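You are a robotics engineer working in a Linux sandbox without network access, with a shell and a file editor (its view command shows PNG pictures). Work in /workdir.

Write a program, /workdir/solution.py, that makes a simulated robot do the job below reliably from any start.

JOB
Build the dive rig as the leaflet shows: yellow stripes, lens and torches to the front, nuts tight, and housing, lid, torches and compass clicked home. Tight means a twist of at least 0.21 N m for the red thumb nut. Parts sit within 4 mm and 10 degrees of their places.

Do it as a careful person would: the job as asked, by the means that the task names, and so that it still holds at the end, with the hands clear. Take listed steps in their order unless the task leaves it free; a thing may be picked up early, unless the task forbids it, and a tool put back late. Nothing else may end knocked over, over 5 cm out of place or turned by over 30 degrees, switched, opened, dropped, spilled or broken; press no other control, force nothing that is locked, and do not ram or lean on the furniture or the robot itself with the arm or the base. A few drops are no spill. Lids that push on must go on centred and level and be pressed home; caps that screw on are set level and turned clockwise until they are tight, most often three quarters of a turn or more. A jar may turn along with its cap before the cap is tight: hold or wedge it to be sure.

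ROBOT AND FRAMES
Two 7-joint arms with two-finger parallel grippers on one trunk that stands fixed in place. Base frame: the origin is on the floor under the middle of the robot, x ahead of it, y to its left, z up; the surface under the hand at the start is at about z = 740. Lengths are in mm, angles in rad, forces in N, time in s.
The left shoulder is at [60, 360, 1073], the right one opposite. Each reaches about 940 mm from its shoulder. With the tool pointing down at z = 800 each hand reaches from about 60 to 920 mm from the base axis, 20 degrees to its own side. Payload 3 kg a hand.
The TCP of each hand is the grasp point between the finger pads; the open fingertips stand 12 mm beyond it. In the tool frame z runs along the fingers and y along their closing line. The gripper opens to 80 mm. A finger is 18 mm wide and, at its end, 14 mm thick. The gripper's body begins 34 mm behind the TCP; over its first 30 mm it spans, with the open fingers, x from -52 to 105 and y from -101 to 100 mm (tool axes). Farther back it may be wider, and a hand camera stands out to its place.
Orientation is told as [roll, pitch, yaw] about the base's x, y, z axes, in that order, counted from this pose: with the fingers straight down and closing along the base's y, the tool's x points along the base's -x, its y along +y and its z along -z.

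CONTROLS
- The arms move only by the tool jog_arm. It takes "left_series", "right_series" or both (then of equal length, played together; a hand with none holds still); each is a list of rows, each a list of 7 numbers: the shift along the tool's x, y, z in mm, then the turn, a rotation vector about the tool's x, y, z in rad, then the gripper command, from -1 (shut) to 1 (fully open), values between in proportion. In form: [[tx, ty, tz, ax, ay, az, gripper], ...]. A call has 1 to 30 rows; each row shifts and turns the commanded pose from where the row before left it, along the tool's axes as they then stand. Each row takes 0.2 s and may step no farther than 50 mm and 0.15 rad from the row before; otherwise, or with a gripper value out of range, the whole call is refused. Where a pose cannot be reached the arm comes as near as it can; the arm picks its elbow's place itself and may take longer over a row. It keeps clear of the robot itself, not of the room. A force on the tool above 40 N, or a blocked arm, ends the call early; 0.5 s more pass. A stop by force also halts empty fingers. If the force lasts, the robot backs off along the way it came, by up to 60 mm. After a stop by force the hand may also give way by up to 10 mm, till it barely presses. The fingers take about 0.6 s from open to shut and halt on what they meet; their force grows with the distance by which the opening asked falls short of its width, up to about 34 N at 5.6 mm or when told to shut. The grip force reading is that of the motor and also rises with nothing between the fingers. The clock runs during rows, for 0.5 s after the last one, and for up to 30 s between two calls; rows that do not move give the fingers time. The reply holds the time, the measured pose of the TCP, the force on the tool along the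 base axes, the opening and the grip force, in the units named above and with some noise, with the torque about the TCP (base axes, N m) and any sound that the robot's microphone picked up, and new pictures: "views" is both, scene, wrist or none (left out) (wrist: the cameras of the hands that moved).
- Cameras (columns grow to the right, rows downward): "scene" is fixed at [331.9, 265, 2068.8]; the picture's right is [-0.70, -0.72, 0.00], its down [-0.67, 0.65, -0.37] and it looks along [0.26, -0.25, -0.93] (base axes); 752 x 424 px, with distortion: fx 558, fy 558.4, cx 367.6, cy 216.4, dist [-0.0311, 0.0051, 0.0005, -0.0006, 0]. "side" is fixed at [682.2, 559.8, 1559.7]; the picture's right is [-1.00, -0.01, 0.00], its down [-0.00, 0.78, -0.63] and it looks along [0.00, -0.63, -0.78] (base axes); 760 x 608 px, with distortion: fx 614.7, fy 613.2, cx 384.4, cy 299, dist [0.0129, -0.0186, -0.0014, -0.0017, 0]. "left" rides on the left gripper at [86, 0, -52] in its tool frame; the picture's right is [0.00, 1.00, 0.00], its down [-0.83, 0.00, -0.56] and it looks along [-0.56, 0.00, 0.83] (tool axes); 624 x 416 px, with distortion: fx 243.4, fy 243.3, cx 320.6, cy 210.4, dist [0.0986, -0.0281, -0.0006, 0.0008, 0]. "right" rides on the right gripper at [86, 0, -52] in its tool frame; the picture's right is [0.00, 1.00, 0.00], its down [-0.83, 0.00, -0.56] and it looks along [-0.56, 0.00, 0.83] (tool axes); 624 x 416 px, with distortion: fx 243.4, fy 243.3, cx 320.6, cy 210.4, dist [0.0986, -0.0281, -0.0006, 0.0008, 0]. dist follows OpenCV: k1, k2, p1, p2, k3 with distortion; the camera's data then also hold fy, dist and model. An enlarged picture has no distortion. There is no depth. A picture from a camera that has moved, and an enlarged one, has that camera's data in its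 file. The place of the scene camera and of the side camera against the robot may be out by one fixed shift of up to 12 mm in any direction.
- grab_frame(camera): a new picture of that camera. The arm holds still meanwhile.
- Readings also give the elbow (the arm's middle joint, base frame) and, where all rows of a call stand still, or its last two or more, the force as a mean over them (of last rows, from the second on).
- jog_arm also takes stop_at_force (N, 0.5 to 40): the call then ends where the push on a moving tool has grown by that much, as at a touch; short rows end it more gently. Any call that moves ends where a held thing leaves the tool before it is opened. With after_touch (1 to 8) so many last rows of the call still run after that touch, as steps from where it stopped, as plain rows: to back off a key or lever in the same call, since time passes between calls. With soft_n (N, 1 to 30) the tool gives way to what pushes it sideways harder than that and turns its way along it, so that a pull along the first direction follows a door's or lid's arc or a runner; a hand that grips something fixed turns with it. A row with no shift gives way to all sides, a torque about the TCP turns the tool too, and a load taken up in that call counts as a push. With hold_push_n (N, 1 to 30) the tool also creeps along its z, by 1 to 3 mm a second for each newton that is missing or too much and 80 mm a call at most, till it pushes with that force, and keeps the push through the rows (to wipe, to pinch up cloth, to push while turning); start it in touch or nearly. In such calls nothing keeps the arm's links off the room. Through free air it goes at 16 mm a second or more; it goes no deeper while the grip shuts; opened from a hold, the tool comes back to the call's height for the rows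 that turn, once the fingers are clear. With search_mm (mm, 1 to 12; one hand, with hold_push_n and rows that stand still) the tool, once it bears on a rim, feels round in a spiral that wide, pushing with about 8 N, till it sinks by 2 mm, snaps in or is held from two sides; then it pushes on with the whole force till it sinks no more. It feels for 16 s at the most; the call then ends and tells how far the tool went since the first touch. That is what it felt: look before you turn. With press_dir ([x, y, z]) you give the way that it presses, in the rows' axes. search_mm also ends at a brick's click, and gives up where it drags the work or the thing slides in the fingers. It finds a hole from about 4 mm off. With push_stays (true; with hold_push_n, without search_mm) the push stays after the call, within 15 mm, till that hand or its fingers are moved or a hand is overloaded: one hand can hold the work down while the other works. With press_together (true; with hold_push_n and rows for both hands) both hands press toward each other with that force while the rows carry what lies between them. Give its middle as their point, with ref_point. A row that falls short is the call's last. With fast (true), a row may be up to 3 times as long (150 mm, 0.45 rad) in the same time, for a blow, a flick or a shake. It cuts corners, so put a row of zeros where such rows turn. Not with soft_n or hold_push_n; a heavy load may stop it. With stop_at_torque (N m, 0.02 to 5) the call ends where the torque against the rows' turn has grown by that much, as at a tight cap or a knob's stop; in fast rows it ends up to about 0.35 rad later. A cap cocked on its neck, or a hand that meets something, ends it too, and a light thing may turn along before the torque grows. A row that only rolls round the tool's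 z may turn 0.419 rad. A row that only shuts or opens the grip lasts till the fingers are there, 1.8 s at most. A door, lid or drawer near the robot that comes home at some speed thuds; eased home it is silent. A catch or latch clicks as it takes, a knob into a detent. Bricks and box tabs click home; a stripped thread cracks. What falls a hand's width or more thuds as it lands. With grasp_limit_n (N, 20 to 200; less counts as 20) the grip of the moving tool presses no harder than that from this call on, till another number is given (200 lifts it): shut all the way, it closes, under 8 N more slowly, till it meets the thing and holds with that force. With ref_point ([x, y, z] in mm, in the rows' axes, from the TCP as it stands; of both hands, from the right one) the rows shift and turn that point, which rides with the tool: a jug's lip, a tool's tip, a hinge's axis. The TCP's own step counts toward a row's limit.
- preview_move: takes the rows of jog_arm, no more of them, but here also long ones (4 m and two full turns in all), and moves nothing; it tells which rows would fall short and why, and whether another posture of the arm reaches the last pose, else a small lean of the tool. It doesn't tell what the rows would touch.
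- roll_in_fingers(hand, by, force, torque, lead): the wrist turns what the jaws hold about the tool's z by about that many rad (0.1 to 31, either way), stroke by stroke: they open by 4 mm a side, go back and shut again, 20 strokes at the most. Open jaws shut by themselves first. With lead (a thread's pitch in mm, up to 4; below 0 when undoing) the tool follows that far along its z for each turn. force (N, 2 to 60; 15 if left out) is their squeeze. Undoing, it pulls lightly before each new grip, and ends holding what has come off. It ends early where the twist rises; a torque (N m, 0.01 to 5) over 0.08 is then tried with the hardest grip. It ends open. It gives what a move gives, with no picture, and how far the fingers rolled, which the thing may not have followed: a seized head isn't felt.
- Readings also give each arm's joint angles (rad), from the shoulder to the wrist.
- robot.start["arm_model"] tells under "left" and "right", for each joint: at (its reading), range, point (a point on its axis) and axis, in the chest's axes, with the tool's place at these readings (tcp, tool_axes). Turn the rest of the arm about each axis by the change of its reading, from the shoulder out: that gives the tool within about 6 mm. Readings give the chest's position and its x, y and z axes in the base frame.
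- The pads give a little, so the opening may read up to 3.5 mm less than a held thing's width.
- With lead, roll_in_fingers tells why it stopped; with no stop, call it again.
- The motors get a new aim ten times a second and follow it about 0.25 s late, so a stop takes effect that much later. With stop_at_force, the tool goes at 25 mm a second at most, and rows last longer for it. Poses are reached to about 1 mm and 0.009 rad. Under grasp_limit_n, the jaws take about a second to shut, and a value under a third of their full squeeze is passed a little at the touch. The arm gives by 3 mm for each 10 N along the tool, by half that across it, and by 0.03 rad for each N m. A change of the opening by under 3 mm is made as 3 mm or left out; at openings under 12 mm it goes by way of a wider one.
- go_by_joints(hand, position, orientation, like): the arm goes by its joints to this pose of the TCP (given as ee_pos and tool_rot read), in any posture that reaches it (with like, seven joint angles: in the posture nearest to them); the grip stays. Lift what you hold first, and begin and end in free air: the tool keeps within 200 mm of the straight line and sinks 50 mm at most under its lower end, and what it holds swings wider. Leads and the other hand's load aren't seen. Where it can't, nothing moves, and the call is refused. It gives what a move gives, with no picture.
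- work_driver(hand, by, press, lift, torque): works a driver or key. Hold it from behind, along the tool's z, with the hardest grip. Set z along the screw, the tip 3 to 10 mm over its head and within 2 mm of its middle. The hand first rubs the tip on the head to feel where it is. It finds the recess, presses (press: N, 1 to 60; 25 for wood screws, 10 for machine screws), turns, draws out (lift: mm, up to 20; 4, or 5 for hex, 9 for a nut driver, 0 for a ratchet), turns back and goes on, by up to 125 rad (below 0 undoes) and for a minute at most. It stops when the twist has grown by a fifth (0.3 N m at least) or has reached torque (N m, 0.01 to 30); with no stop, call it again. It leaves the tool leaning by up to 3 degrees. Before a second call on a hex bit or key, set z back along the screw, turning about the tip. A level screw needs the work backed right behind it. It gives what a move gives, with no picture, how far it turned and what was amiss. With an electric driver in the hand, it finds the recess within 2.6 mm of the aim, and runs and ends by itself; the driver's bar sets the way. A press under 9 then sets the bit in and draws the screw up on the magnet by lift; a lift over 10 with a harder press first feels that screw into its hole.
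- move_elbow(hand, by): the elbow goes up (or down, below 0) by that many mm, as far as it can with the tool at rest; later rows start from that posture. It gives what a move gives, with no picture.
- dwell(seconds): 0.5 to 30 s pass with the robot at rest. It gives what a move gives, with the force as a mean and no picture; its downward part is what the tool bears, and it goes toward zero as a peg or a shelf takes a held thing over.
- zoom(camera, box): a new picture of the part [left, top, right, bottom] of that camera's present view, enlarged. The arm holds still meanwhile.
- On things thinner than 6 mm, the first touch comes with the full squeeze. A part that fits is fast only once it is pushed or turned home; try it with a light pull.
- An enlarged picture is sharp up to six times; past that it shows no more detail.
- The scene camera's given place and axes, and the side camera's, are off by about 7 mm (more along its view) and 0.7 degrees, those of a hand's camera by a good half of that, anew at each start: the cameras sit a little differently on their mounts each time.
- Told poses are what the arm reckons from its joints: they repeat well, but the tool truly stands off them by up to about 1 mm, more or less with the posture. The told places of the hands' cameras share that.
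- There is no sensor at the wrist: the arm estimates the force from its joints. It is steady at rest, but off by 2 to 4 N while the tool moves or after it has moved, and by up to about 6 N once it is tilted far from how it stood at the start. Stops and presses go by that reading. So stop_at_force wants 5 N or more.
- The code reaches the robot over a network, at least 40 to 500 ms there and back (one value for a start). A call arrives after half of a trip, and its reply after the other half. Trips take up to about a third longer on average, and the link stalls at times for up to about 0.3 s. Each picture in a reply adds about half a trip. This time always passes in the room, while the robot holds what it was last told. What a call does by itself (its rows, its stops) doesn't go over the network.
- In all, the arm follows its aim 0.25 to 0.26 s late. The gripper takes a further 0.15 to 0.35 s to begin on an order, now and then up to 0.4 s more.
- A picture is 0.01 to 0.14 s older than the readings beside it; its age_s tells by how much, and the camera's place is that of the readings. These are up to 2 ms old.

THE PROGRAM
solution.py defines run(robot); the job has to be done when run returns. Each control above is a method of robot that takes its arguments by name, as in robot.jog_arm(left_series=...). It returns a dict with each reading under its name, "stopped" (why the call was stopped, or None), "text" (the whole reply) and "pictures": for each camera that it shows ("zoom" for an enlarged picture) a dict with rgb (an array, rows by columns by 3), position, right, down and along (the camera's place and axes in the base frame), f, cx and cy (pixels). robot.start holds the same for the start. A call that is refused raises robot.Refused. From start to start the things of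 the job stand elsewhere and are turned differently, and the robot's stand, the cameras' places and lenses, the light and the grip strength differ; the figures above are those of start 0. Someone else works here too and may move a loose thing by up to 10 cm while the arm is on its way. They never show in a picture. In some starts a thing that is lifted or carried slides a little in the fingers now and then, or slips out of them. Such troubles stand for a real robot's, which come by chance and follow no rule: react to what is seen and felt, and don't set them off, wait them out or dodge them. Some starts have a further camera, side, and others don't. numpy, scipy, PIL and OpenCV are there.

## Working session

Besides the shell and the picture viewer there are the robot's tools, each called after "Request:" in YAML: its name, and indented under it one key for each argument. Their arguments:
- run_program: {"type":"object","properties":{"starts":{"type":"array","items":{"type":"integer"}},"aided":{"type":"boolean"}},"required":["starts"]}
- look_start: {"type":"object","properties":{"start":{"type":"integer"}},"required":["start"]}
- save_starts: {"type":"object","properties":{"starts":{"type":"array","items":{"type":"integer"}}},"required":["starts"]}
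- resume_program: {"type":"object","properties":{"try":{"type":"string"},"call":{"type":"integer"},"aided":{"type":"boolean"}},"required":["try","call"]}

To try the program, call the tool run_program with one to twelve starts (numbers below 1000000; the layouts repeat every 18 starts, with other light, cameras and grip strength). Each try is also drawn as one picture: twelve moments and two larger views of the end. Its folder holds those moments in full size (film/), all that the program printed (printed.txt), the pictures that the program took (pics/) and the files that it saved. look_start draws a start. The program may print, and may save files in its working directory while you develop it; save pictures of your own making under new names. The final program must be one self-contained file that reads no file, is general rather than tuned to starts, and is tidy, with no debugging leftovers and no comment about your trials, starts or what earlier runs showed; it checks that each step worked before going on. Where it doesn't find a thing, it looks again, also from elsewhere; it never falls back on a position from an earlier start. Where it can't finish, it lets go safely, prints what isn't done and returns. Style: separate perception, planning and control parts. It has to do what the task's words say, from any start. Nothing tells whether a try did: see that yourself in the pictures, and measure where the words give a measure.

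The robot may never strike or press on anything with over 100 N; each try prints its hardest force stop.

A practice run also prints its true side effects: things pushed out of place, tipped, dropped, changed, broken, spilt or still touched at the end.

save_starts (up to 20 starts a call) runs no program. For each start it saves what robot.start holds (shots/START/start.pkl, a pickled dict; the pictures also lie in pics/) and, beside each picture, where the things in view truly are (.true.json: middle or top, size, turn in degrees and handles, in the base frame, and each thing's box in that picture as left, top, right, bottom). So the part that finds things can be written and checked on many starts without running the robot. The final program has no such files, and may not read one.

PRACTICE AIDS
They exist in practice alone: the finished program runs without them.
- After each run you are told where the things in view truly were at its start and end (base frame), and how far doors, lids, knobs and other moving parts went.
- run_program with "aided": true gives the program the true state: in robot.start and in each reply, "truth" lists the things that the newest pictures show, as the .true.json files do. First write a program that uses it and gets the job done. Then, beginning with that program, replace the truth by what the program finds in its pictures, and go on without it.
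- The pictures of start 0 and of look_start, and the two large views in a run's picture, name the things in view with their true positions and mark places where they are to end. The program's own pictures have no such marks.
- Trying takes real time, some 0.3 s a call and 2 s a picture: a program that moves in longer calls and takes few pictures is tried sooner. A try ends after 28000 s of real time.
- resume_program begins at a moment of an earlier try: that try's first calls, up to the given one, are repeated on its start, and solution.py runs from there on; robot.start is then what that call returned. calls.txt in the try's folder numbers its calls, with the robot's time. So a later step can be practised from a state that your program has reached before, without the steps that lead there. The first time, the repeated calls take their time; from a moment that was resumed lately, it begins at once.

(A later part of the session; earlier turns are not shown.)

```bash
cd /workdir; cat src/32_find.py src/33_scene.py
```

```text
# ----------------------------------------------------------------------------
# Perception: finding things
# ----------------------------------------------------------------------------

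class Template:
    """The coloured surface of a shape in one resting pose, for trying many places at once."""

    def __init__(self, shape, rest, key):
        points, normals = apply(rest, shape.surface), shape.normal @ rest[:3, :3].T
        upper = normals[:, 2] > -0.3
        colours = [c for c in np.unique(shape.colour[upper]) if c not in (ANY, CLEAR, STEEL)]
        groups = [thinned(np.flatnonzero(upper & (shape.colour == c)), 90 if c == key else 30)
                  for c in colours]
        chosen = np.concatenate(groups)
        self.points, self.normals, self.colour = points[chosen], normals[chosen], shape.colour[chosen]
        self.groups = (self.colour[:, None] == np.array(colours)).astype(float)
        self.say = np.where(np.array(colours) == key, 2.0, 1.0)
        self.anchors = self.points[self.colour == key]
        self.radius = norm(self.points[:, :2], axis=1).max()

    @staticmethod
    def turned(points, yaw):
        c, s = np.cos(yaw)[:, None], np.sin(yaw)[:, None]
        x, y, z = points[..., 0], points[..., 1], points[..., 2]
        return np.stack([c * x - s * y, s * x + c * y, z + 0 * c], axis=-1)

    def spread(self, points, places, z):
        return self.turned(points, places[:, 2]) + (places * [1, 1, 0] + z * UP)[:, None]

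    def scores(self, view, places, z):
        """How well the picture's colours agree with each (x, y, yaw)."""
        points = self.spread(self.points, places, z)
        toward = unit(view.pose[:3, 3] - points)
        seen = np.maximum((self.turned(self.normals, places[:, 2]) * toward).sum(axis=-1), 0)
        uv = view.project(points)
        match = np.where(view.inside(uv, 0), view.match(uv, self.colour), 0.5)
        shown = seen @ self.groups
        say = self.say * np.minimum(shown / self.groups.sum(axis=0) * 6, 1)
        return ((seen * match) @ self.groups / (shown + 1e-9) * say).sum(axis=1) / (say.sum(axis=1) + 1e-9)

    def best_place(self, view, pixels, z, yaws):
        """The place, with a yaw in the given range, that best explains a patch of key colour."""
        rng = np.random.default_rng(0)
        anchors = self.anchors[rng.integers(len(self.anchors), size=900)]
        yaw = rng.uniform(*yaws, size=len(anchors))
        spots = view.on_plane(pixels[rng.integers(len(pixels), size=len(yaw))], z + anchors[:, 2])
        places = np.c_[(spots - self.turned(anchors[:, None], yaw)[:, 0])[:, :2], yaw]
        for step in np.geomspace(self.radius / 5, 0.8, 6):
            places = places[np.argsort(-self.scores(view, places, z))[:20]]
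            spread = step * np.array([1, 1, min(1.5 / self.radius, np.ptp(yaws))])
            places = np.r_[places, np.repeat(places, 12, axis=0) + spread * rng.standard_normal((240, 3))]
        scores = self.scores(view, places, z)
        return places[scores.argmax()], scores.max()


class TrayTemplate(Template):
    """A tray is known by being beige just inside its rim and not just outside."""

    def __init__(self, shape):
        super().__init__(shape, pose(), BEIGE)
        rings = [along_ring(outline(shape.high[:2] - 20, 20 + gap)[0], 20)[0] for gap in (-12, -4, 4, 12)]
        self.inner, self.outer = (np.c_[np.r_[a, b], np.full(len(a) + len(b), 6.0)]
                                  for a, b in (rings[:2], rings[2:]))

    def scores(self, view, places, z):
        shares = []
        for ring in (self.inner, self.outer):
            uv = view.project(self.spread(ring, places, z))
            shares.append(np.where(view.inside(uv, 0), view.match(uv, BEIGE), 0.3).mean(axis=1))
        return shares[0] - 0.7 * shares[1]


class OutlineTemplate(Template):
    """A thing of the table's colour is known by its even top, which ends at its outline."""

    def __init__(self, shape, rest, key):
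        super().__init__(shape, rest, key)
        points, side = along_ring(outline(shape.high[:2] - 5, 5)[0], 4)
        out = outline((0, 0), 1)[1][side]
        self.rings = [np.c_[points + gap * out, np.full(len(points), shape.high[2])] for gap in (-3.5, 1.5)]

    def scores(self, view, places, z):
        inner, outer = (view.lookup(view.tone, view.project(self.spread(ring, places, z))).mean(axis=-1)
                        for ring in self.rings)
        top = np.median(inner, axis=1, keepdims=True)
        agree = ramp(np.abs(inner - top), 0.05, 0.01) * ramp(np.abs(outer - top), -0.04, 0.06)
        return super().scores(view, places, z) * (0.2 + 0.8 * agree.mean(axis=1))


def patches(view, colour, taken, least):
    """The pixels of each patch of a colour that is not yet accounted for."""
    mask = ((view.colours[..., colour] > 0.5) & ~taken).astype(np.uint8)
    joined = cv2.morphologyEx(mask, cv2.MORPH_CLOSE, np.ones((5, 5), np.uint8))
    count, labels, stats, _ = cv2.connectedComponentsWithStats(joined)
    for label in range(1, count):
        if stats[label, cv2.CC_STAT_AREA] >= least:
            yield np.argwhere((labels == label) & (mask > 0))[:, ::-1].astype(float)


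def ring_centres(view, radii, z, taken, most=4):
    """The likeliest middles of concentric circles that lie level at height z."""
    corners = view.on_plane(view.size * np.array([[0, 0], [0, 1], [1, 0], [1, 1]]), z)[:, :2]
    low = np.maximum(corners.min(axis=0), view.pose[:2, 3] - 400)
    high = np.minimum(corners.max(axis=0), view.pose[:2, 3] + 500)
    grid = np.stack(np.meshgrid(*map(np.arange, low, high), [z], indexing="ij"), axis=-1)[:, :, 0]
    uv = view.project(grid).astype(np.float32)
    level = cv2.remap(view.tone.mean(axis=2), uv[..., 0], uv[..., 1], cv2.INTER_LINEAR)
    free = cv2.remap((~taken).astype(np.float32), uv[..., 0], uv[..., 1], cv2.INTER_NEAREST)
    gx, gy = np.gradient(cv2.GaussianBlur(level, (0, 0), 0.8))
    ways = (gx + 1j * gy) ** 2 / (gx ** 2 + gy ** 2 + 0.006 ** 2) * free * view.inside(uv)
    reach = int(max(radii)) + 3
    offset = np.add.outer(np.arange(-reach, reach + 1), 1j * np.arange(-reach, reach + 1))
    kernel = sum(np.exp(-0.5 * (np.abs(offset) - r) ** 2) / r ** 0.5 for r in radii)
    kernel = kernel / kernel.sum() * np.exp(2j * np.angle(offset))
    votes = cv2.filter2D(ways.real, -1, kernel.real) + cv2.filter2D(ways.imag, -1, kernel.imag)
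    for _ in range(most):
        i, j = np.unravel_index(votes.argmax(), votes.shape)
        if votes[i, j] < 0.2:
            return
        yield grid[i, j]
        votes[max(i - 15, 0):i + 15, max(j - 15, 0):j + 15] = 0


# ----------------------------------------------------------------------------
# Perception: the scene
# ----------------------------------------------------------------------------


@dataclass(eq=False)
class Thing:
    kind: Kind
    pose: np.ndarray
    mounted: bool = False
    failed: list = field(default_factory=list)

    @property
    def body(self):
        return self.kind.shape, self.pose

    @property
    def middle(self):
        return apply(self.pose, self.kind.shape.middle)


class Scene:
    """What is known of the things on the table."""

    def __init__(self):
        self.fixtures = []
        self.things = []

    def named(self, name, mounted=False):
        return [t for t in self.things if t.kind.name == name and t.mounted == mounted]

    def missing(self, kind):
        return kind.count - sum(t.kind is kind for t in self.things)

    def forget(self, thing):
        self.things = [t for t in self.things if t is not thing]

    def bodies(self, but=()):
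        return [t.body for t in self.things if t not in but]

    @property
    def bench(self):
        """The place, in front of the trays, at which the rig is built facing the robot."""
        return pose(self.fixtures[0].pose[0, 3] - 250, 0, TABLE, -pi / 2)

    def floor(self, point):
        for tray in self.fixtures[:2]:
            if (np.abs(apply(inv(tray.pose), point)[:2]) < tray.kind.shape.high[:2]).all():
                return TABLE + TRAY_FLOOR
        return TABLE

    def on_table(self, point):
        """Whether a point is on the table in front of the leaflet."""
        sheet = self.fixtures[2]
        x, y, _ = apply(inv(sheet.pose), point)
        return y < (-8 if abs(x) < sheet.kind.shape.high[0] else 120) and point[0] > 250

    def find_fixtures(self, views):
        """Find the two trays, which face the robot, and the leaflet behind them."""
        trays = []
        for kind, side in ((KINDS["first tray"], 1), (KINDS["second tray"], -1)):
            template = TrayTemplate(kind.shape)
            found = [(*template.best_place(view, pixels, TABLE, (-pi / 2 - 0.1, -pi / 2 + 0.1)), view)
                     for view in views for pixels in patches(view, BEIGE, view.covered([]), 3000)
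                     if side * view.on_plane(pixels, TABLE)[:, 1].mean() > 0]
            (x, y, yaw), score, view = max(found, key=lambda f: f[1], default=((0, 0, 0), 0, None))
            if score < 0.35:
                return False
            result = fit_pose([view], [(kind.shape, pose(x, y, TABLE, yaw))], [1, 1, 0, 0, 0, 0.006])
            TRACE(kind.name, score, result)
            trays.append(Thing(kind, result.pose))
        x, y, _ = (trays[0].pose[:3, 3] + trays[1].pose[:3, 3]) / 2
        sheet = Thing(KINDS["leaflet"], pose(x + 180, y - 54, TABLE, -pi / 2))
        result = fit_pose(views, [sheet.body], [5, 3, 0, 0, 0, 0.01])
        TRACE("leaflet", result)
        if result.edges > 0.5:
            sheet.pose = result.pose
        self.fixtures = trays + [sheet]
        return True

    def guesses(self, view, kind, taken):
        """Poses at which a thing of this kind may stand, going by one picture."""
        if kind.key == STEEL:
            for x, y, _ in ring_centres(view, (22.5, 5.7), TABLE + 13.5, taken):
                yield pose(x, y, TABLE)
            return
        template = (OutlineTemplate if kind.name == "camera" else Template)(kind.shape, pose(), kind.key)
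        z = TABLE + TRAY_FLOOR + kind.foot
        for pixels in patches(view, kind.key, taken, 12):
            spots = view.on_plane(pixels, z + template.anchors[:, 2].mean())
            size = norm(spots - spots.mean(axis=0), axis=1).max()
            wanted = norm(template.anchors - template.anchors.mean(axis=0), axis=1).max()
            if not 0.3 * wanted < size < 2 * wanted + 45 or not self.on_table(spots.mean(axis=0)):
                continue
            yaws = (0, 2 * pi / kind.turns if kind.turns else 0)
            (x, y, yaw), score = template.best_place(view, pixels, z, yaws)
            if score > 0.5:
                yield pose(x, y, z, yaw)
                if kind.key == BLUE:
                    yield pose(x, y, z, yaw + pi)

    def refit(self, views, kind, guess, but=(), loose=1.0):
        """The pose of a thing that rests about as guessed."""
        yaw = loose * 2.5 / kind.shape.radius if kind.turns else 0
        if kind.name == "bar":
            sigma = [2.5 * loose, 2.5 * loose, 4, 0.1, 0.03, yaw]
            return best_of(fit_pose(views, [(kind.shape, guess @ pose(roll=roll))], sigma, self.bodies(but))
                           for roll in (0, 0.22, -0.22))
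        guess = raised(guess, self.floor(guess[:3, 3]) + kind.foot - guess[2, 3])
        return fit_pose(views, [(kind.shape, guess)], [2 * loose, 2 * loose, 0.3, 0, 0, yaw], self.bodies(but))

    def settled(self, view, kind, guess):
        """A guess, set down on what carries it and fitted to the picture."""
        floor = self.floor(guess[:3, 3]) + kind.foot
        ray = apply(guess, kind.shape.middle) - view.pose[:3, 3]
        return self.refit([view], kind, shifted(guess, ray * (floor - guess[2, 3]) / ray[2]))

    def overlaps(self, kind, T):
        """Whether a thing at this pose would be where another one is known to be."""
        middle = apply(T, kind.shape.middle)
        return any(norm(apply(t.pose, t.kind.shape.surface) - middle, axis=1).min() < 10
                   or norm(t.middle - middle) < 18 for t in self.things)

    def find(self, views):
        """Add the things that the pictures show and that are not yet known."""
        for kind in KINDS.values():
            if not self.missing(kind):
                continue
            fits = [self.settled(view, kind, guess) for view in views
                    for guess in self.guesses(view, kind, view.covered(self.bodies()))]
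            for result in sorted(fits, key=lambda f: -f.score * f.in_picture):
                good = (result.sure and result.in_picture > 0.5
                        and self.on_table(result.pose[:3, 3]) and not self.overlaps(kind, result.pose))
                if good and self.missing(kind):
                    TRACE("found", kind.name, result)
                    self.things.append(Thing(kind, result.pose))

    def confirm(self, views, thing):
        """Bring a loose thing's pose up to date, or forget it if it is no longer there."""
        result = self.refit(views, thing.kind, thing.pose, but=[thing])
        if result.score < 0.5:
            result = best_of([result, self.refit(views, thing.kind, thing.pose, but=[thing], loose=3.0)])
        TRACE("confirm", thing.kind.name, result)
        if result.sure:
            thing.pose = result.pose
            return True
        if result.count > 60 and result.in_picture > 0.6:
            self.forget(thing)
        return False

    def confirm_round(self, views, thing):
        """Confirm a thing and the loose things next to it; take in those that have come there."""
        seen = self.confirm(views, thing)
        for other in list(self.things):
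            if other is not thing and not other.mounted and norm(other.middle - thing.middle) < 140:
                self.confirm(views, other)
        self.find(views[:1])
        return seen

    def follow_rig(self, views, loose=1.0):
        """Bring the pose of the rig, with all that is on it, up to date."""
        plates = self.named("base", True) + self.named("bar", True)
        result = fit_pose(views, [t.body for t in plates], loose * np.array([2, 2, 1.2, 0, 0, 0.015]),
                          self.bodies(but=plates))
        TRACE("rig", result)
        if not result.holds:
            return False
        motion = result.pose @ inv(plates[0].pose)
        for thing in self.things:
            if thing.mounted:
                thing.pose = motion @ thing.pose
        return True

    def follow_carrier(self, views, thing):
        """Take up the play that a part has in its seat on the rig."""
        result = fit_pose(views, [thing.body], [0.6, 0.6, 0.3, 0, 0, 0.6 / thing.kind.shape.radius],
                          self.bodies(but=[thing]))
        TRACE("carrier", thing.kind.name, result)
        if result.holds:
            thing.pose = result.pose

    def follow_held(self, views, thing, tool):
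        """Bring the pose of a thing in the fingers up to date; the pads keep it centred and square."""
        roll = 0.04 if thing.kind.name == "compass" else 0.008
        others = self.bodies(but=[thing])

        def attempt(loose, swing=0.0):
            sigma = [1.5 * loose, 0.3, 1.5 * loose, 0.008 * loose, 0.04 * loose, roll]
            guess = tool @ pose(pitch=swing) @ inv(tool) @ thing.pose
            return fit_pose(views, [(thing.kind.shape, guess)], sigma, others, frame=tool)

        result = attempt(1)
        if result.score < 0.58:
            result = best_of([result, attempt(3), attempt(5)])
        if not result.holds:
            result = best_of(attempt(4, swing) for swing in (-0.3, 0.3, -0.6, 0.6))
        TRACE("held", thing.kind.name, result)
        if result.holds:
            thing.pose = result.pose
        return result.holds

    def over_seat(self, views, thing, seat, entry):
        """The pose of a part that was let go over its seat, if it is seen there or above it."""
        others = self.bodies(but=[thing])

        def attempt(height, loose):
            turn = 0.04 if thing.kind.turns else 0
            sigma = loose * np.array([1, 1, 2.5, 0.03, 0.03, turn])
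            return fit_pose(views, [(thing.kind.shape, raised(seat, height))], sigma, others)

        result = attempt(0, 1)
        TRACE("seated", thing.kind.name, result)
        if not result.sure:
            result = best_of([result, *(attempt(height, 2) for height in np.arange(0, entry + 8, 8))])
            TRACE("above", thing.kind.name, result)
        return result.pose if result.holds else None
```

```bash
cd /workdir; cat src/40_reach.py src/41_grasps.py src/42_steps.py
```

```text
# ----------------------------------------------------------------------------
# Planning: what an arm reaches, and what the hand would touch
# ----------------------------------------------------------------------------

class Linkage:
    """An arm's joints, for telling which tool poses it reaches with the elbow up."""

    def __init__(self, model, chest):
        self.rest = np.array(model["at"])
        self.low, self.high = np.array(model["range"]).T
        self.points = apply(chest, model["point"])
        self.axes = unit(np.array(model["axis"]) @ chest[:3, :3].T)
        self.tcp = apply(chest, model["tcp"])
        self.tool_axes = np.array(model["tool_axes"]) @ chest[:3, :3].T
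        self.side = np.sign(self.points[0, 1])

    def _chain(self, angles):
        """The tool's place and axes, and each joint's axis and point, for many postures."""
        R, shift, axes, points = np.tile(np.eye(3), (len(angles), 1, 1)), 0.0, [], []
        for k, turn in enumerate((angles - self.rest).T):
            axes.append(R @ self.axes[k])
            points.append(R @ self.points[k] + shift)
            R = R @ Rotation.from_rotvec(turn[:, None] * self.axes[k]).as_matrix()
            shift = points[-1] - R @ self.points[k]
        return R @ self.tcp + shift, R @ self.tool_axes.T, np.stack(axes, 1), np.stack(points, 1)

    def postures(self, tools):
        """Joint angles for each tool pose, and by how many mm they miss it."""
        angles = np.tile(self.rest * [1, 1, 0, 1, 0, 1, 1], (len(tools), 1))
        freedom = np.array([1, 1, 0.15, 1, 1, 1, 0])
        for _ in range(22):
            tcp, R, axes, points = self._chain(angles)
            miss = np.c_[tools[:, :3, 3] - tcp, 200 * (tools[:, :3, 2] - R[:, :, 2])]
            J = np.concatenate([np.cross(axes, tcp[:, None] - points),
                                200 * np.cross(axes, R[:, None, :, 2])], axis=2) * freedom[:, None]
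            step = np.linalg.solve(J @ J.swapaxes(1, 2) + 100 * np.eye(7), J @ miss[..., None])[..., 0]
            angles = angles + freedom * step / np.maximum(np.abs(step).max(axis=1, keepdims=True) / 0.3, 1)
        roll = np.arctan2((tools[:, :3, 0] * R[:, :, 1]).sum(axis=1), (tools[:, :3, 0] * R[:, :, 0]).sum(axis=1))
        middle = (self.low[6] + self.high[6]) / 2
        angles[:, 6] = middle + wrap(angles[:, 6] + np.sign(self.axes[6] @ self.tool_axes[2]) * roll - middle)
        return angles, norm(miss, axis=1)

    def elbow(self, tool):
        return self._chain(self.postures(tool[None])[0])[3][0, 3]

    def strain(self, tools):
        """A cost for each tool pose: 0 where it is easy, infinite where it is out of reach."""
        angles, miss = self.postures(tools)
        margin = np.minimum(angles - self.low, self.high - angles).min(axis=1)
        across = -self.side * tools[:, 1, 3]
        cost = 2 * ramp(angles[:, 3], 1.1, 0.65) + ramp(margin, 0.45, 0.15) + ramp(across, -100, 200)
        return np.where((miss < 1) & (angles[:, 3] > 0.65) & (margin > 0.15) & (across < 200), cost, np.inf)

    def turn_to(self, start, angles, goal):
        """The change of yaw from one tool pose to another that keeps the wrist in its range."""
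        bearing = [np.arctan2(*(T[:2, 3] - self.points[0, :2])[::-1]) for T in (start, goal)]
        wrist = self.postures(goal[None])[0][0, 6] - angles[6]
        likely = bearing[1] - bearing[0] + np.sign(self.axes[6, 2]) * wrist
        return likely + wrap(bearings(goal)[3] - bearings(start)[3] - likely)


def tool_at(x, y, z, yaw=0.0, pitch=0.0, roll=0.0):
    return pose(x, y, z, yaw, pitch, roll) @ TOOL_DOWN


def bearings(tool):
    """The six numbers from which tool_at makes this pose."""
    return np.r_[tool[:3, 3], Rotation.from_matrix((tool @ TOOL_DOWN)[:3, :3]).as_euler("xyz")[::-1]]


class Relief:
    """The height of what stands on the table, on a grid of millimetres.

    Each layer has a wider margin round things than the one before. The hand
    comes and goes straight up and down, so it is clear where it is above them.
    """
    CORNER, SIZE = np.array([150, -850]), np.array([1000, 1700])
    CLUTTER = 85.0

    def __init__(self, scene, but=(), closest=1.5):
        margins = (closest, 3, 6, 12)
        top = np.zeros(self.SIZE, np.float32)
        for shape, T in scene.bodies(but) + [f.body for f in scene.fixtures]:
            points = apply(T, shape.skin)
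            points = points[points[:, 2] > TABLE + TRAY_FLOOR + 0.5]
            np.maximum.at(top, self.cells(points), points[:, 2])
        top = cv2.morphologyEx(top, cv2.MORPH_CLOSE, np.ones((5, 5), np.uint8))
        self.layers = []
        for before, margin in zip((0,) + margins, margins):
            width = 2 * (int(margin + 0.5) - int(before + 0.5)) + 1
            top = cv2.dilate(top, cv2.getStructuringElement(cv2.MORPH_ELLIPSE, (width, width)))
            self.layers.append(top + margin / 2)
        self.floor = np.full(self.SIZE, TABLE, np.float32)
        sides = []
        for tray in scene.fixtures[:2]:
            rim = apply(tray.pose, np.c_[outline(tray.kind.shape.high[:2], 0, 1)[0], np.zeros(8)])
            cv2.fillConvexPoly(self.floor, np.int32(self.cells(rim))[::-1].T.copy(), TABLE + TRAY_FLOOR)
            sides.extend(self.cells(rim)[1])
        for beyond in (np.s_[:, :min(sides) - 15], np.s_[:, max(sides) + 15:]):
            for layer in self.layers[2:]:
                layer[beyond] = np.maximum(layer[beyond], TABLE + self.CLUTTER)

    def cells(self, points):
        return tuple(np.clip(np.rint(points[:, :2] - self.CORNER).astype(int), 0, self.SIZE - 1).T)

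    def lack(self, points, over_floor):
        """For each layer, how far these points would have to rise to be clear."""
        cells = self.cells(points)
        floor = (self.floor[cells] + over_floor - points[:, 2]).max()
        return np.array([max((layer[cells] - points[:, 2]).max(), floor) for layer in self.layers])

    def hand_lack(self, tool, opening):
        """The lack of the fingers and that of the rest of the hand."""
        return np.array([self.lack(apply(tool, finger_points(opening)), 1.0),
                         self.lack(apply(tool, hand_points()), 6.0)])

    @staticmethod
    def crowding(lack):
        """The cost of the margins that the hand does not keep."""
        weights = np.array([[np.inf, 2.0, 0.8, 0.3], [np.inf, 4.0, 1.5, 0.6]])
        return float(weights[lack > 1e-3].sum())

    def cruise(self, way, opening, load):
        """The least heights of the TCP at which hand and load pass over things along a way."""
        points = np.concatenate([finger_points(opening)[::3], hand_points()[::2], load])
        return np.array([T[2, 3] + self.lack(apply(T, points), 15.0)[-1] for T in way]) + 12


# ----------------------------------------------------------------------------
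# Planning: grasps
# ----------------------------------------------------------------------------

PAD_MIDDLE = 3.5
WIDEST = 80
ACROSS, ALONG = (0.0,), (pi / 2,)
ALL_ROUND = tuple(np.arange(12) * pi / 12)
PITCHES = np.r_[np.arange(-21, 21) * 0.15, 0.225, -0.225, 0.375]

# Where the pads may hold a thing: its width there, the headings of the closing
# line (0: along the thing's y) and the pads' middle as lists of x, y and z, best first.
PINCHES = {
    "base": [(48, ACROSS, (0, 8, -8, 10, -10), (4,), (23.5, 24.2))],
    "housing": [(38, ACROSS, (0, 3, -3, 6, -6), (0,), (29, 32, 34.5))],
    "camera": [(26, ACROSS, (0, 6, -6, 12, -12), (0,), (37, 40, 30, 22)),
               (64, ALONG, (0,), (0,), (37, 40, 30, 22))],
    "lid": [(38, ACROSS, (0, 4, -4, 8, -8), (0,), (9.8, 11.2, 12.5, 13.5))],
    "filter": [(4, ACROSS, (0, 5, -5, 10, -10), (0,), (38.5, 40.5, 35))],
    "weight": [(46, ACROSS, (0,), (0,), (9.8, 11.2, 12.5, 13.5))],
    "grip": [(29.4, ACROSS, (0,), (0,), (76, 79, 70))],
    "bar": [(35.8, ACROSS, (0, 8, -8, 16, -16), (0,), (6, 8, 9.8, 11))],
    "nut": [(29.8, ACROSS, (0,), (0,), (11, 12.5, 14))],
    "compass": [(29.8, ALL_ROUND, (0,), (0,), (15, 16.5, 17.5))],
    "float": [(35.8, ACROSS, (0,), (0,), (32, 36, 26))],
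    "torch": [(29.8, ALONG, (0,), (2, 6), (44, 47))],
}


@dataclass(eq=False)
class Grasp:
    """The tool's pose in the frame of the thing that it holds."""
    kind: Kind
    tool: np.ndarray
    width: float
    cost: float = 0.0

    @cached_property
    def fouling(self):
        """The cost of the hand's nearness to the thing itself."""
        points = apply(inv(self.tool), self.kind.shape.skin)
        fingers = distance_to(finger_solids(self.width + 2), points)
        hand = distance_to(HAND_SOLIDS, points)
        return 4 * ramp(hand, 9, 2) + ramp(fingers, 0.8, 0.3) if fingers > 0.3 and hand > 2 else np.inf


@lru_cache(maxsize=None)
def grasps(kind):
    found = []
    for width, headings, xs, ys, zs in PINCHES[kind.name]:
        flips = (0, pi) if kind.turns == 1 else (0,)
        for x, y, (rank, z), yaw, flip, pitch in product(xs, ys, enumerate(zs), headings, flips, PITCHES):
            tool = pose(x, y, z, yaw + flip, pitch) @ TOOL_DOWN @ pose(z=-PAD_MIDDLE)
            cost = 0.07 * (abs(x) + abs(y - ys[0])) + 0.25 * rank + 0.02 * max(width - 50, 0)
            found.append(Grasp(kind, tool, width, cost))
    return found


def symmetries(kind):
    """The turns of a thing that leave it the same."""
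    count = kind.turns or 24
    return np.array([pose(yaw=2 * pi * k / count) for k in range(count)])


def tilt(tools):
    """How far tools lean from pointing straight down."""
    return np.arccos(np.clip(-tools[..., 2, 2], -1, 1))


@dataclass
class Pick:
    """How to take a thing: the tool's pose in its frame, and the fingers' opening before."""
    tool: np.ndarray
    opening: float
    cost: float


@dataclass
class Place:
    """Where a thing comes to rest, and how far above that the fingers let go."""
    goal: np.ndarray
    drop: float
    cost: float


@dataclass
class Transfer:
    arm: object
    grasp: Grasp
    pick: Pick
    place: Place
    cost: float


class Planner:
    """Plans how one thing gets from where it is to another place."""
    LET_GO = 8

    def __init__(self, scene, thing, closest=1.5):
        self.kind, self.thing = thing.kind, thing
        self.relief = Relief(scene, [thing], closest)
        self.turns = symmetries(thing.kind)
        self.bench = scene.bench[0, 3]

    def picks(self, start, grasp, strains):
        openings = [(min(round(grasp.width + extra), WIDEST), cost) for extra, cost in ((16, 0), (7, 1))]
        for turn, strain in zip(self.turns, strains):
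            for opening, cost in openings if strain < np.inf else ():
                crowding = Relief.crowding(self.relief.hand_lack(start @ turn @ grasp.tool, opening))
                shunned = sum(norm(turn_between(T, start @ turn @ grasp.tool)) < 0.35 for T in self.thing.failed)
                yield Pick(turn @ grasp.tool, opening, strain + cost + crowding + 3 * shunned)
                if crowding < 1:
                    break

    def places(self, goal, tool, width, slide, strains, slack=0.0):
        """Ways to set down what the tool holds; it may slide down the last bit by itself."""
        for turn, strain in zip(self.turns, strains):
            if strain < np.inf:
                lack = self.relief.hand_lack(goal @ turn @ tool, min(round(width + self.LET_GO), WIDEST))
                lack[:, 0] -= slack
                for drop in {0.0, *lack[(lack > 0) & (lack < slide)]}:
                    yield Place(goal @ turn, drop, strain + Relief.crowding(lack - drop) + 0.05 * drop)

    def strains(self, arm, T, tools):
        """The strain of each tool pose (in the thing's frame) at each of the thing's turns."""
        poses = (T @ self.turns[None] @ np.asarray(tools)[:, None]).reshape(-1, 4, 4)
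        strain = np.full(len(poses), np.inf)
        level = np.abs(poses[:, 2, 1]) < 0.45
        strain[level] = arm.linkage.strain(poses[level]) + 0.1 * np.abs(poses[level, 0, 1])
        return strain.reshape(len(tools), -1)

    def transfer(self, arms, goal, slide=0.0, most_tilt=1.1, start=None):
        """The best way to bring the thing to the goal in one grasp, or None."""
        start = self.thing.pose if start is None else start
        tools = np.array([g.tool for g in grasps(self.kind)])
        first, last = tilt(start @ self.turns[:, None] @ tools).min(axis=0), tilt(goal @ tools)
        limit = min(0.62 + lean(inv(start) @ goal), 1.1)
        usable = np.flatnonzero((first < limit) & (last < min(limit, most_tilt)))
        options = []
        for arm in arms if len(usable) else ():
            for k, here, there in zip(usable, self.strains(arm, start, tools[usable]),
                                      self.strains(arm, goal, tools[usable])):
                own = grasps(self.kind)[k].cost + 1.2 * (first[k] + last[k])
                options.append((own + here.min() + there.min(), own, arm, grasps(self.kind)[k], here, there))
        best = Transfer(None, None, None, None, np.inf)
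        for least, own, arm, grasp, here, there in sorted(options, key=lambda option: option[0]):
            if least >= best.cost:
                break
            if least + grasp.fouling >= best.cost:
                continue
            place = cheapest(self.places(goal, grasp.tool, grasp.width, slide, there))
            pick = place and cheapest(self.picks(start, grasp, here))
            if pick and own + grasp.fouling + pick.cost + place.cost < best.cost:
                place.goal = place.goal @ grasp.tool @ inv(pick.tool)
                best = Transfer(arm, grasp, pick, place, own + grasp.fouling + pick.cost + place.cost)
        return best if best.arm else None

    def place_held(self, arm, tool, width, goal, slide=0.0):
        """The best way to bring the thing to the goal as the hand now holds it, or None."""
        strains = self.strains(arm, goal, [tool])[0]
        turned = np.abs(wrap(np.array([heading(T) for T in self.turns])))
        return cheapest(self.places(goal, tool, width, slide, strains + 3 * turned, slack=2.5))

    def has_room(self, T):
        """Whether the thing could stand at this pose on the bare table."""
        points = apply(T, self.kind.shape.skin)
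        cells = self.relief.cells(points)
        return max(self.relief.layers[-1][cells].max(), self.relief.floor[cells].max()) < TABLE + 1

    def resting_places(self):
        """Free places on the table at which the thing could be set down, one list for each side."""
        for side in (1, -1):
            spots = [pose(x, side * y, TABLE) for y in (250, 300, 350, 400) for x in self.bench + np.array([0, 40, -35])]
            for yaw in (-pi / 2, 0, pi / 2, pi)[:4 // (self.kind.turns or 4)]:
                rest = next((T @ pose(yaw=yaw) for T in spots if self.has_room(T @ pose(yaw=yaw))), None)
                if rest is not None:
                    yield rest

    def by_way_of_table(self, arms, goal, slide, most_tilt):
        """The first of two transfers that bring the thing to the goal with a new grasp between."""
        routes = []
        for rest in self.resting_places():
            first = self.transfer(arms, rest)
            onward = first and self.transfer(arms, goal, slide, most_tilt, start=rest)
            if onward:
                routes.append((first.cost + onward.cost, first))
        return min(routes, key=lambda route: route[0], default=(0, None))[1]


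def cheapest(options):
    return min((option for option in options if option.cost < np.inf), key=lambda o: o.cost, default=None)


# ----------------------------------------------------------------------------
# Planning: the steps of the leaflet
# ----------------------------------------------------------------------------

@dataclass(eq=False)
class Step:
    """A part's seat in the frame of the part that carries it.

    entry is the height over the seat at which the two first meet; slide is how
    far the part may slide down by itself where the hand cannot follow; thread is
    how far it has to be screwed down.
    """
    part: str
    carrier: str
    seat: np.ndarray
    entry: float
    slide: float = 0.0
    clicks: bool = False
    thread: float = 0.0
    hides_rig: bool = False


STEPS = [
    Step("housing", "base", pose(y=4, z=12), 8, clicks=True),
    Step("camera", "housing", pose(z=4), 34, slide=16),
    Step("lid", "housing", pose(z=38), 10, clicks=True),
    Step("filter", "housing", pose(y=-23.5, z=13), 23, slide=19),
    *[Step("weight", "base", T @ pose(z=12), 119, slide=90) for T in both(POST)],
    *[Step("grip", "base", T @ pose(z=24), 107, slide=8) for T in both(POST)],
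    Step("bar", "base", pose(z=108), 23, hides_rig=True),
    *[Step("nut", "base", T @ pose(z=116), 15, thread=7.5) for T in both(POST)],
    Step("compass", "bar", pose(z=3), 5, clicks=True),
    *[Step("float", "bar", T @ pose(z=8), 27) for T in both(PIN)],
    *[Step("torch", "bar", T, 8, clicks=True) for T in both(SOCKET)],
]
```

```bash
cd /workdir; cat src/50_arm.py
```

```text
# ----------------------------------------------------------------------------
# Control: one arm
# ----------------------------------------------------------------------------

class Trouble(Exception):
    """Something did not go as planned."""


class Link:
    """The robot and its newest readings."""

    def __init__(self, robot):
        self.robot, self.reading = robot, robot.start
        self.clicks = 0

    def call(self, control, **arguments):
        try:
            reply = getattr(self.robot, control)(**arguments)
        except self.robot.Refused as refusal:
            raise Trouble(f"{control} was refused: {refusal}") from None
        if "left_ee_pos" in reply:
            self.reading = reply
        self.clicks += any(line.startswith("heard") and ("snap" in line or "click" in line)
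                           for line in reply["text"].splitlines())
        return reply


def eased(length, stride, ramp_rows=3):
    """Shares of a way, row by row, that start and end gently with no row over the stride."""
    for count in range(1, 1000):
        steps = np.minimum(np.minimum(np.arange(count) + 1, count - np.arange(count)), ramp_rows)
        if steps.sum() * stride / ramp_rows >= length:
            return np.cumsum(steps) / steps.sum()


class Arm:
    """An arm with its gripper and its camera."""
    SHUT = 0.0
    FINGER_BOX = [135, 235, 505, 415]

    def __init__(self, link, side):
        self.link, self.side = link, side
        start = link.reading
        chest = pose(*start["chest position"])
        chest[:3, :3] = np.transpose(start["chest axes"])
        self.linkage = Linkage(start["arm_model"][side], chest)
        self.asked = float(WIDEST)
        self.mount, self.grey = CAMERA_MOUNT, None
        self.load = self.in_hand = self.held_width = None

    def read(self, name):
        return np.array(self.link.reading[f"{self.side}_{name}"])

    @property
    def tool(self):
        return tool_at(*self.read("ee_pos"), *self.read("tool_rot")[::-1])

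    @property
    def width(self):
        return float(self.read("width"))

    @property
    def push(self):
        """The upward force on the tool."""
        return float(self.read("ft_force")[2])

    @property
    def holds(self):
        """Whether the fingers still have something between them."""
        return self.width > max(self.held_width - 6, 1.0)

    def jog(self, steps, **options):
        """Play these shifts and turns, a row each. Tells why the arm stopped, if it did."""
        rows = [[*np.round(step, 5).tolist(), self.asked / 40 - 1] for step in steps]
        stopped = None
        while rows and not stopped:
            count = 30 if len(rows) <= 30 or len(rows) > 33 else 26
            stopped = self.link.call("jog_arm", **{f"{self.side}_series": rows[:count]}, **options)["stopped"]
            rows = rows[count:]
        self.carry_along()
        return stopped

    def follow(self, way, rest=1, **options):
        """Lead the tool through these poses."""
        moves = [inv(A) @ B for A, B in zip([self.tool] + way, way)] + [np.eye(4)] * rest
        return self.jog([np.r_[D[:3, 3], turn_between(np.eye(4), D)] for D in moves], **options)

    def roll(self, angle, stride=0.41, **options):
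        """Turn the tool about its own axis; seen from above, a positive angle is clockwise."""
        turns = np.diff(np.r_[0, eased(abs(angle), stride, 2)]) * angle
        return self.jog([[0, 0, 0, 0, 0, turn] for turn in turns], **options)

    def carry_along(self):
        if self.load:
            self.load.pose = self.tool @ self.in_hand

    def line(self, goal, start=None, stride=40.0):
        start = self.tool if start is None else start
        length = max(gap_between(start, goal), stride * norm(turn_between(start, goal)) / 0.1)
        return [blend(start, goal, share) for share in eased(length, stride)]

    def sweep(self, start, goal, stride):
        """A straight way, as a function of its share, on which the wrist turns within its range."""
        a, b = bearings(start), bearings(goal)
        b[3] = a[3] + self.linkage.turn_to(start, self.read("joint angles"), goal)
        length = max(norm(b[:3] - a[:3]), np.abs(b[3:] - a[3:]).sum() * stride / 0.14)
        return (lambda share: tool_at(*(a + share * (b - a)))), length

    def go(self, way):
        """Move through free air."""
        def arrived():
            return gap_between(self.tool, way[-1]) < 4 and norm(turn_between(self.tool, way[-1])) < 0.04

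        stopped = self.follow(way)
        if not stopped and not arrived() and gap_between(self.tool, way[-1]) < 20:
            stopped = self.follow(self.line(way[-1]))
        if stopped or not arrived():
            raise Trouble(f"the {self.side} arm did not get through ({stopped})")

    def lift_elbow(self):
        """Bring the elbow back over the arm if it has crept to one side."""
        off = self.linkage.elbow(self.tool) - self.read("elbow")
        if norm(off) > 70 and off[2] > 4:
            before = self.read("elbow")
            self.link.call("move_elbow", hand=self.side, by=float(off[2]))
            TRACE("elbow", before, off.round(), self.read("elbow"))

    def feel(self, goal, force=9.0, slow=0.0):
        """Move straight till a touch, slowly over the last bit. Tells whether it touched."""
        start, length = self.tool, gap_between(self.tool, goal)
        brisk = max(1 - slow / max(length, 0.1), 0.0)
        count = int(max(brisk * length / 8, norm(turn_between(start, goal)) / 0.03)) + 1
        shares = np.r_[np.linspace(0, brisk, count + 1)[1:] if brisk else [],
                       np.linspace(brisk, 1, int(min(slow, length) / 1.2) + 2)[1:] if slow else []]
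        return bool(self.follow([blend(start, goal, share) for share in shares], stop_at_force=force))

    def press(self, force, free):
        """Push down with this force over the free reading, then ease off."""
        self.feel(raised(self.tool, -0.55 * force), float(np.clip(force - self.push + free, 5, 40)), slow=20)
        TRACE("pressed", self.read("ft_force"), self.link.clicks)
        for _ in range(3):
            if self.push - free > 6:
                self.follow([raised(self.tool, 0.4 * (self.push - free))], rest=2)

    def set_fingers(self, opening):
        self.asked = float(np.clip(opening, self.SHUT, WIDEST))
        self.follow([], rest=2)

    def view(self, picture):
        view = View(picture, self.tool @ self.mount, self.grey)
        view.blockers = [(finger_shape(round(self.width)), self.tool)]
        return view

    def wide_view(self):
        return self.view(self.link.call("grab_frame", camera=self.side)["pictures"][self.side])

    def zoomed_view(self, box):
        return self.view(self.link.call("zoom", camera=self.side, box=box)["pictures"]["zoom"])

    def view_of(self, points):
        """An enlarged view that takes in these points."""
        local = apply(inv(self.tool @ self.mount), points)
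        uv = np.clip(local[:, :2] / np.maximum(local[:, 2:], 20) * 243 + [312, 208], 0, [624, 416])
        size = np.clip((np.ptp(uv, axis=0) / [3, 2]).max() * 1.1 + 15, 60, 208) * np.array([3, 2])
        corner = np.clip((uv.min(axis=0) + uv.max(axis=0) - size) / 2, 0, [624, 416] - size)
        return self.zoomed_view(np.r_[corner, corner + size].astype(int).tolist())

    def calibrate(self):
        """Learn how the camera sits and how it shows the table. Tells whether that worked."""
        shots = []
        for opening in (60, 20):
            self.set_fingers(opening)
            picture = self.link.call("zoom", camera=self.side, box=self.FINGER_BOX)["pictures"]["zoom"]
            shots.append((View(picture), (opening + self.width) / 2))
        self.set_fingers(WIDEST)
        self.grey = np.median(self.wide_view().rgb[20:110, 200:420], axis=(0, 1))
        mount = camera_mount(shots)
        self.mount = self.mount if mount is None else mount
        return mount is not None
```

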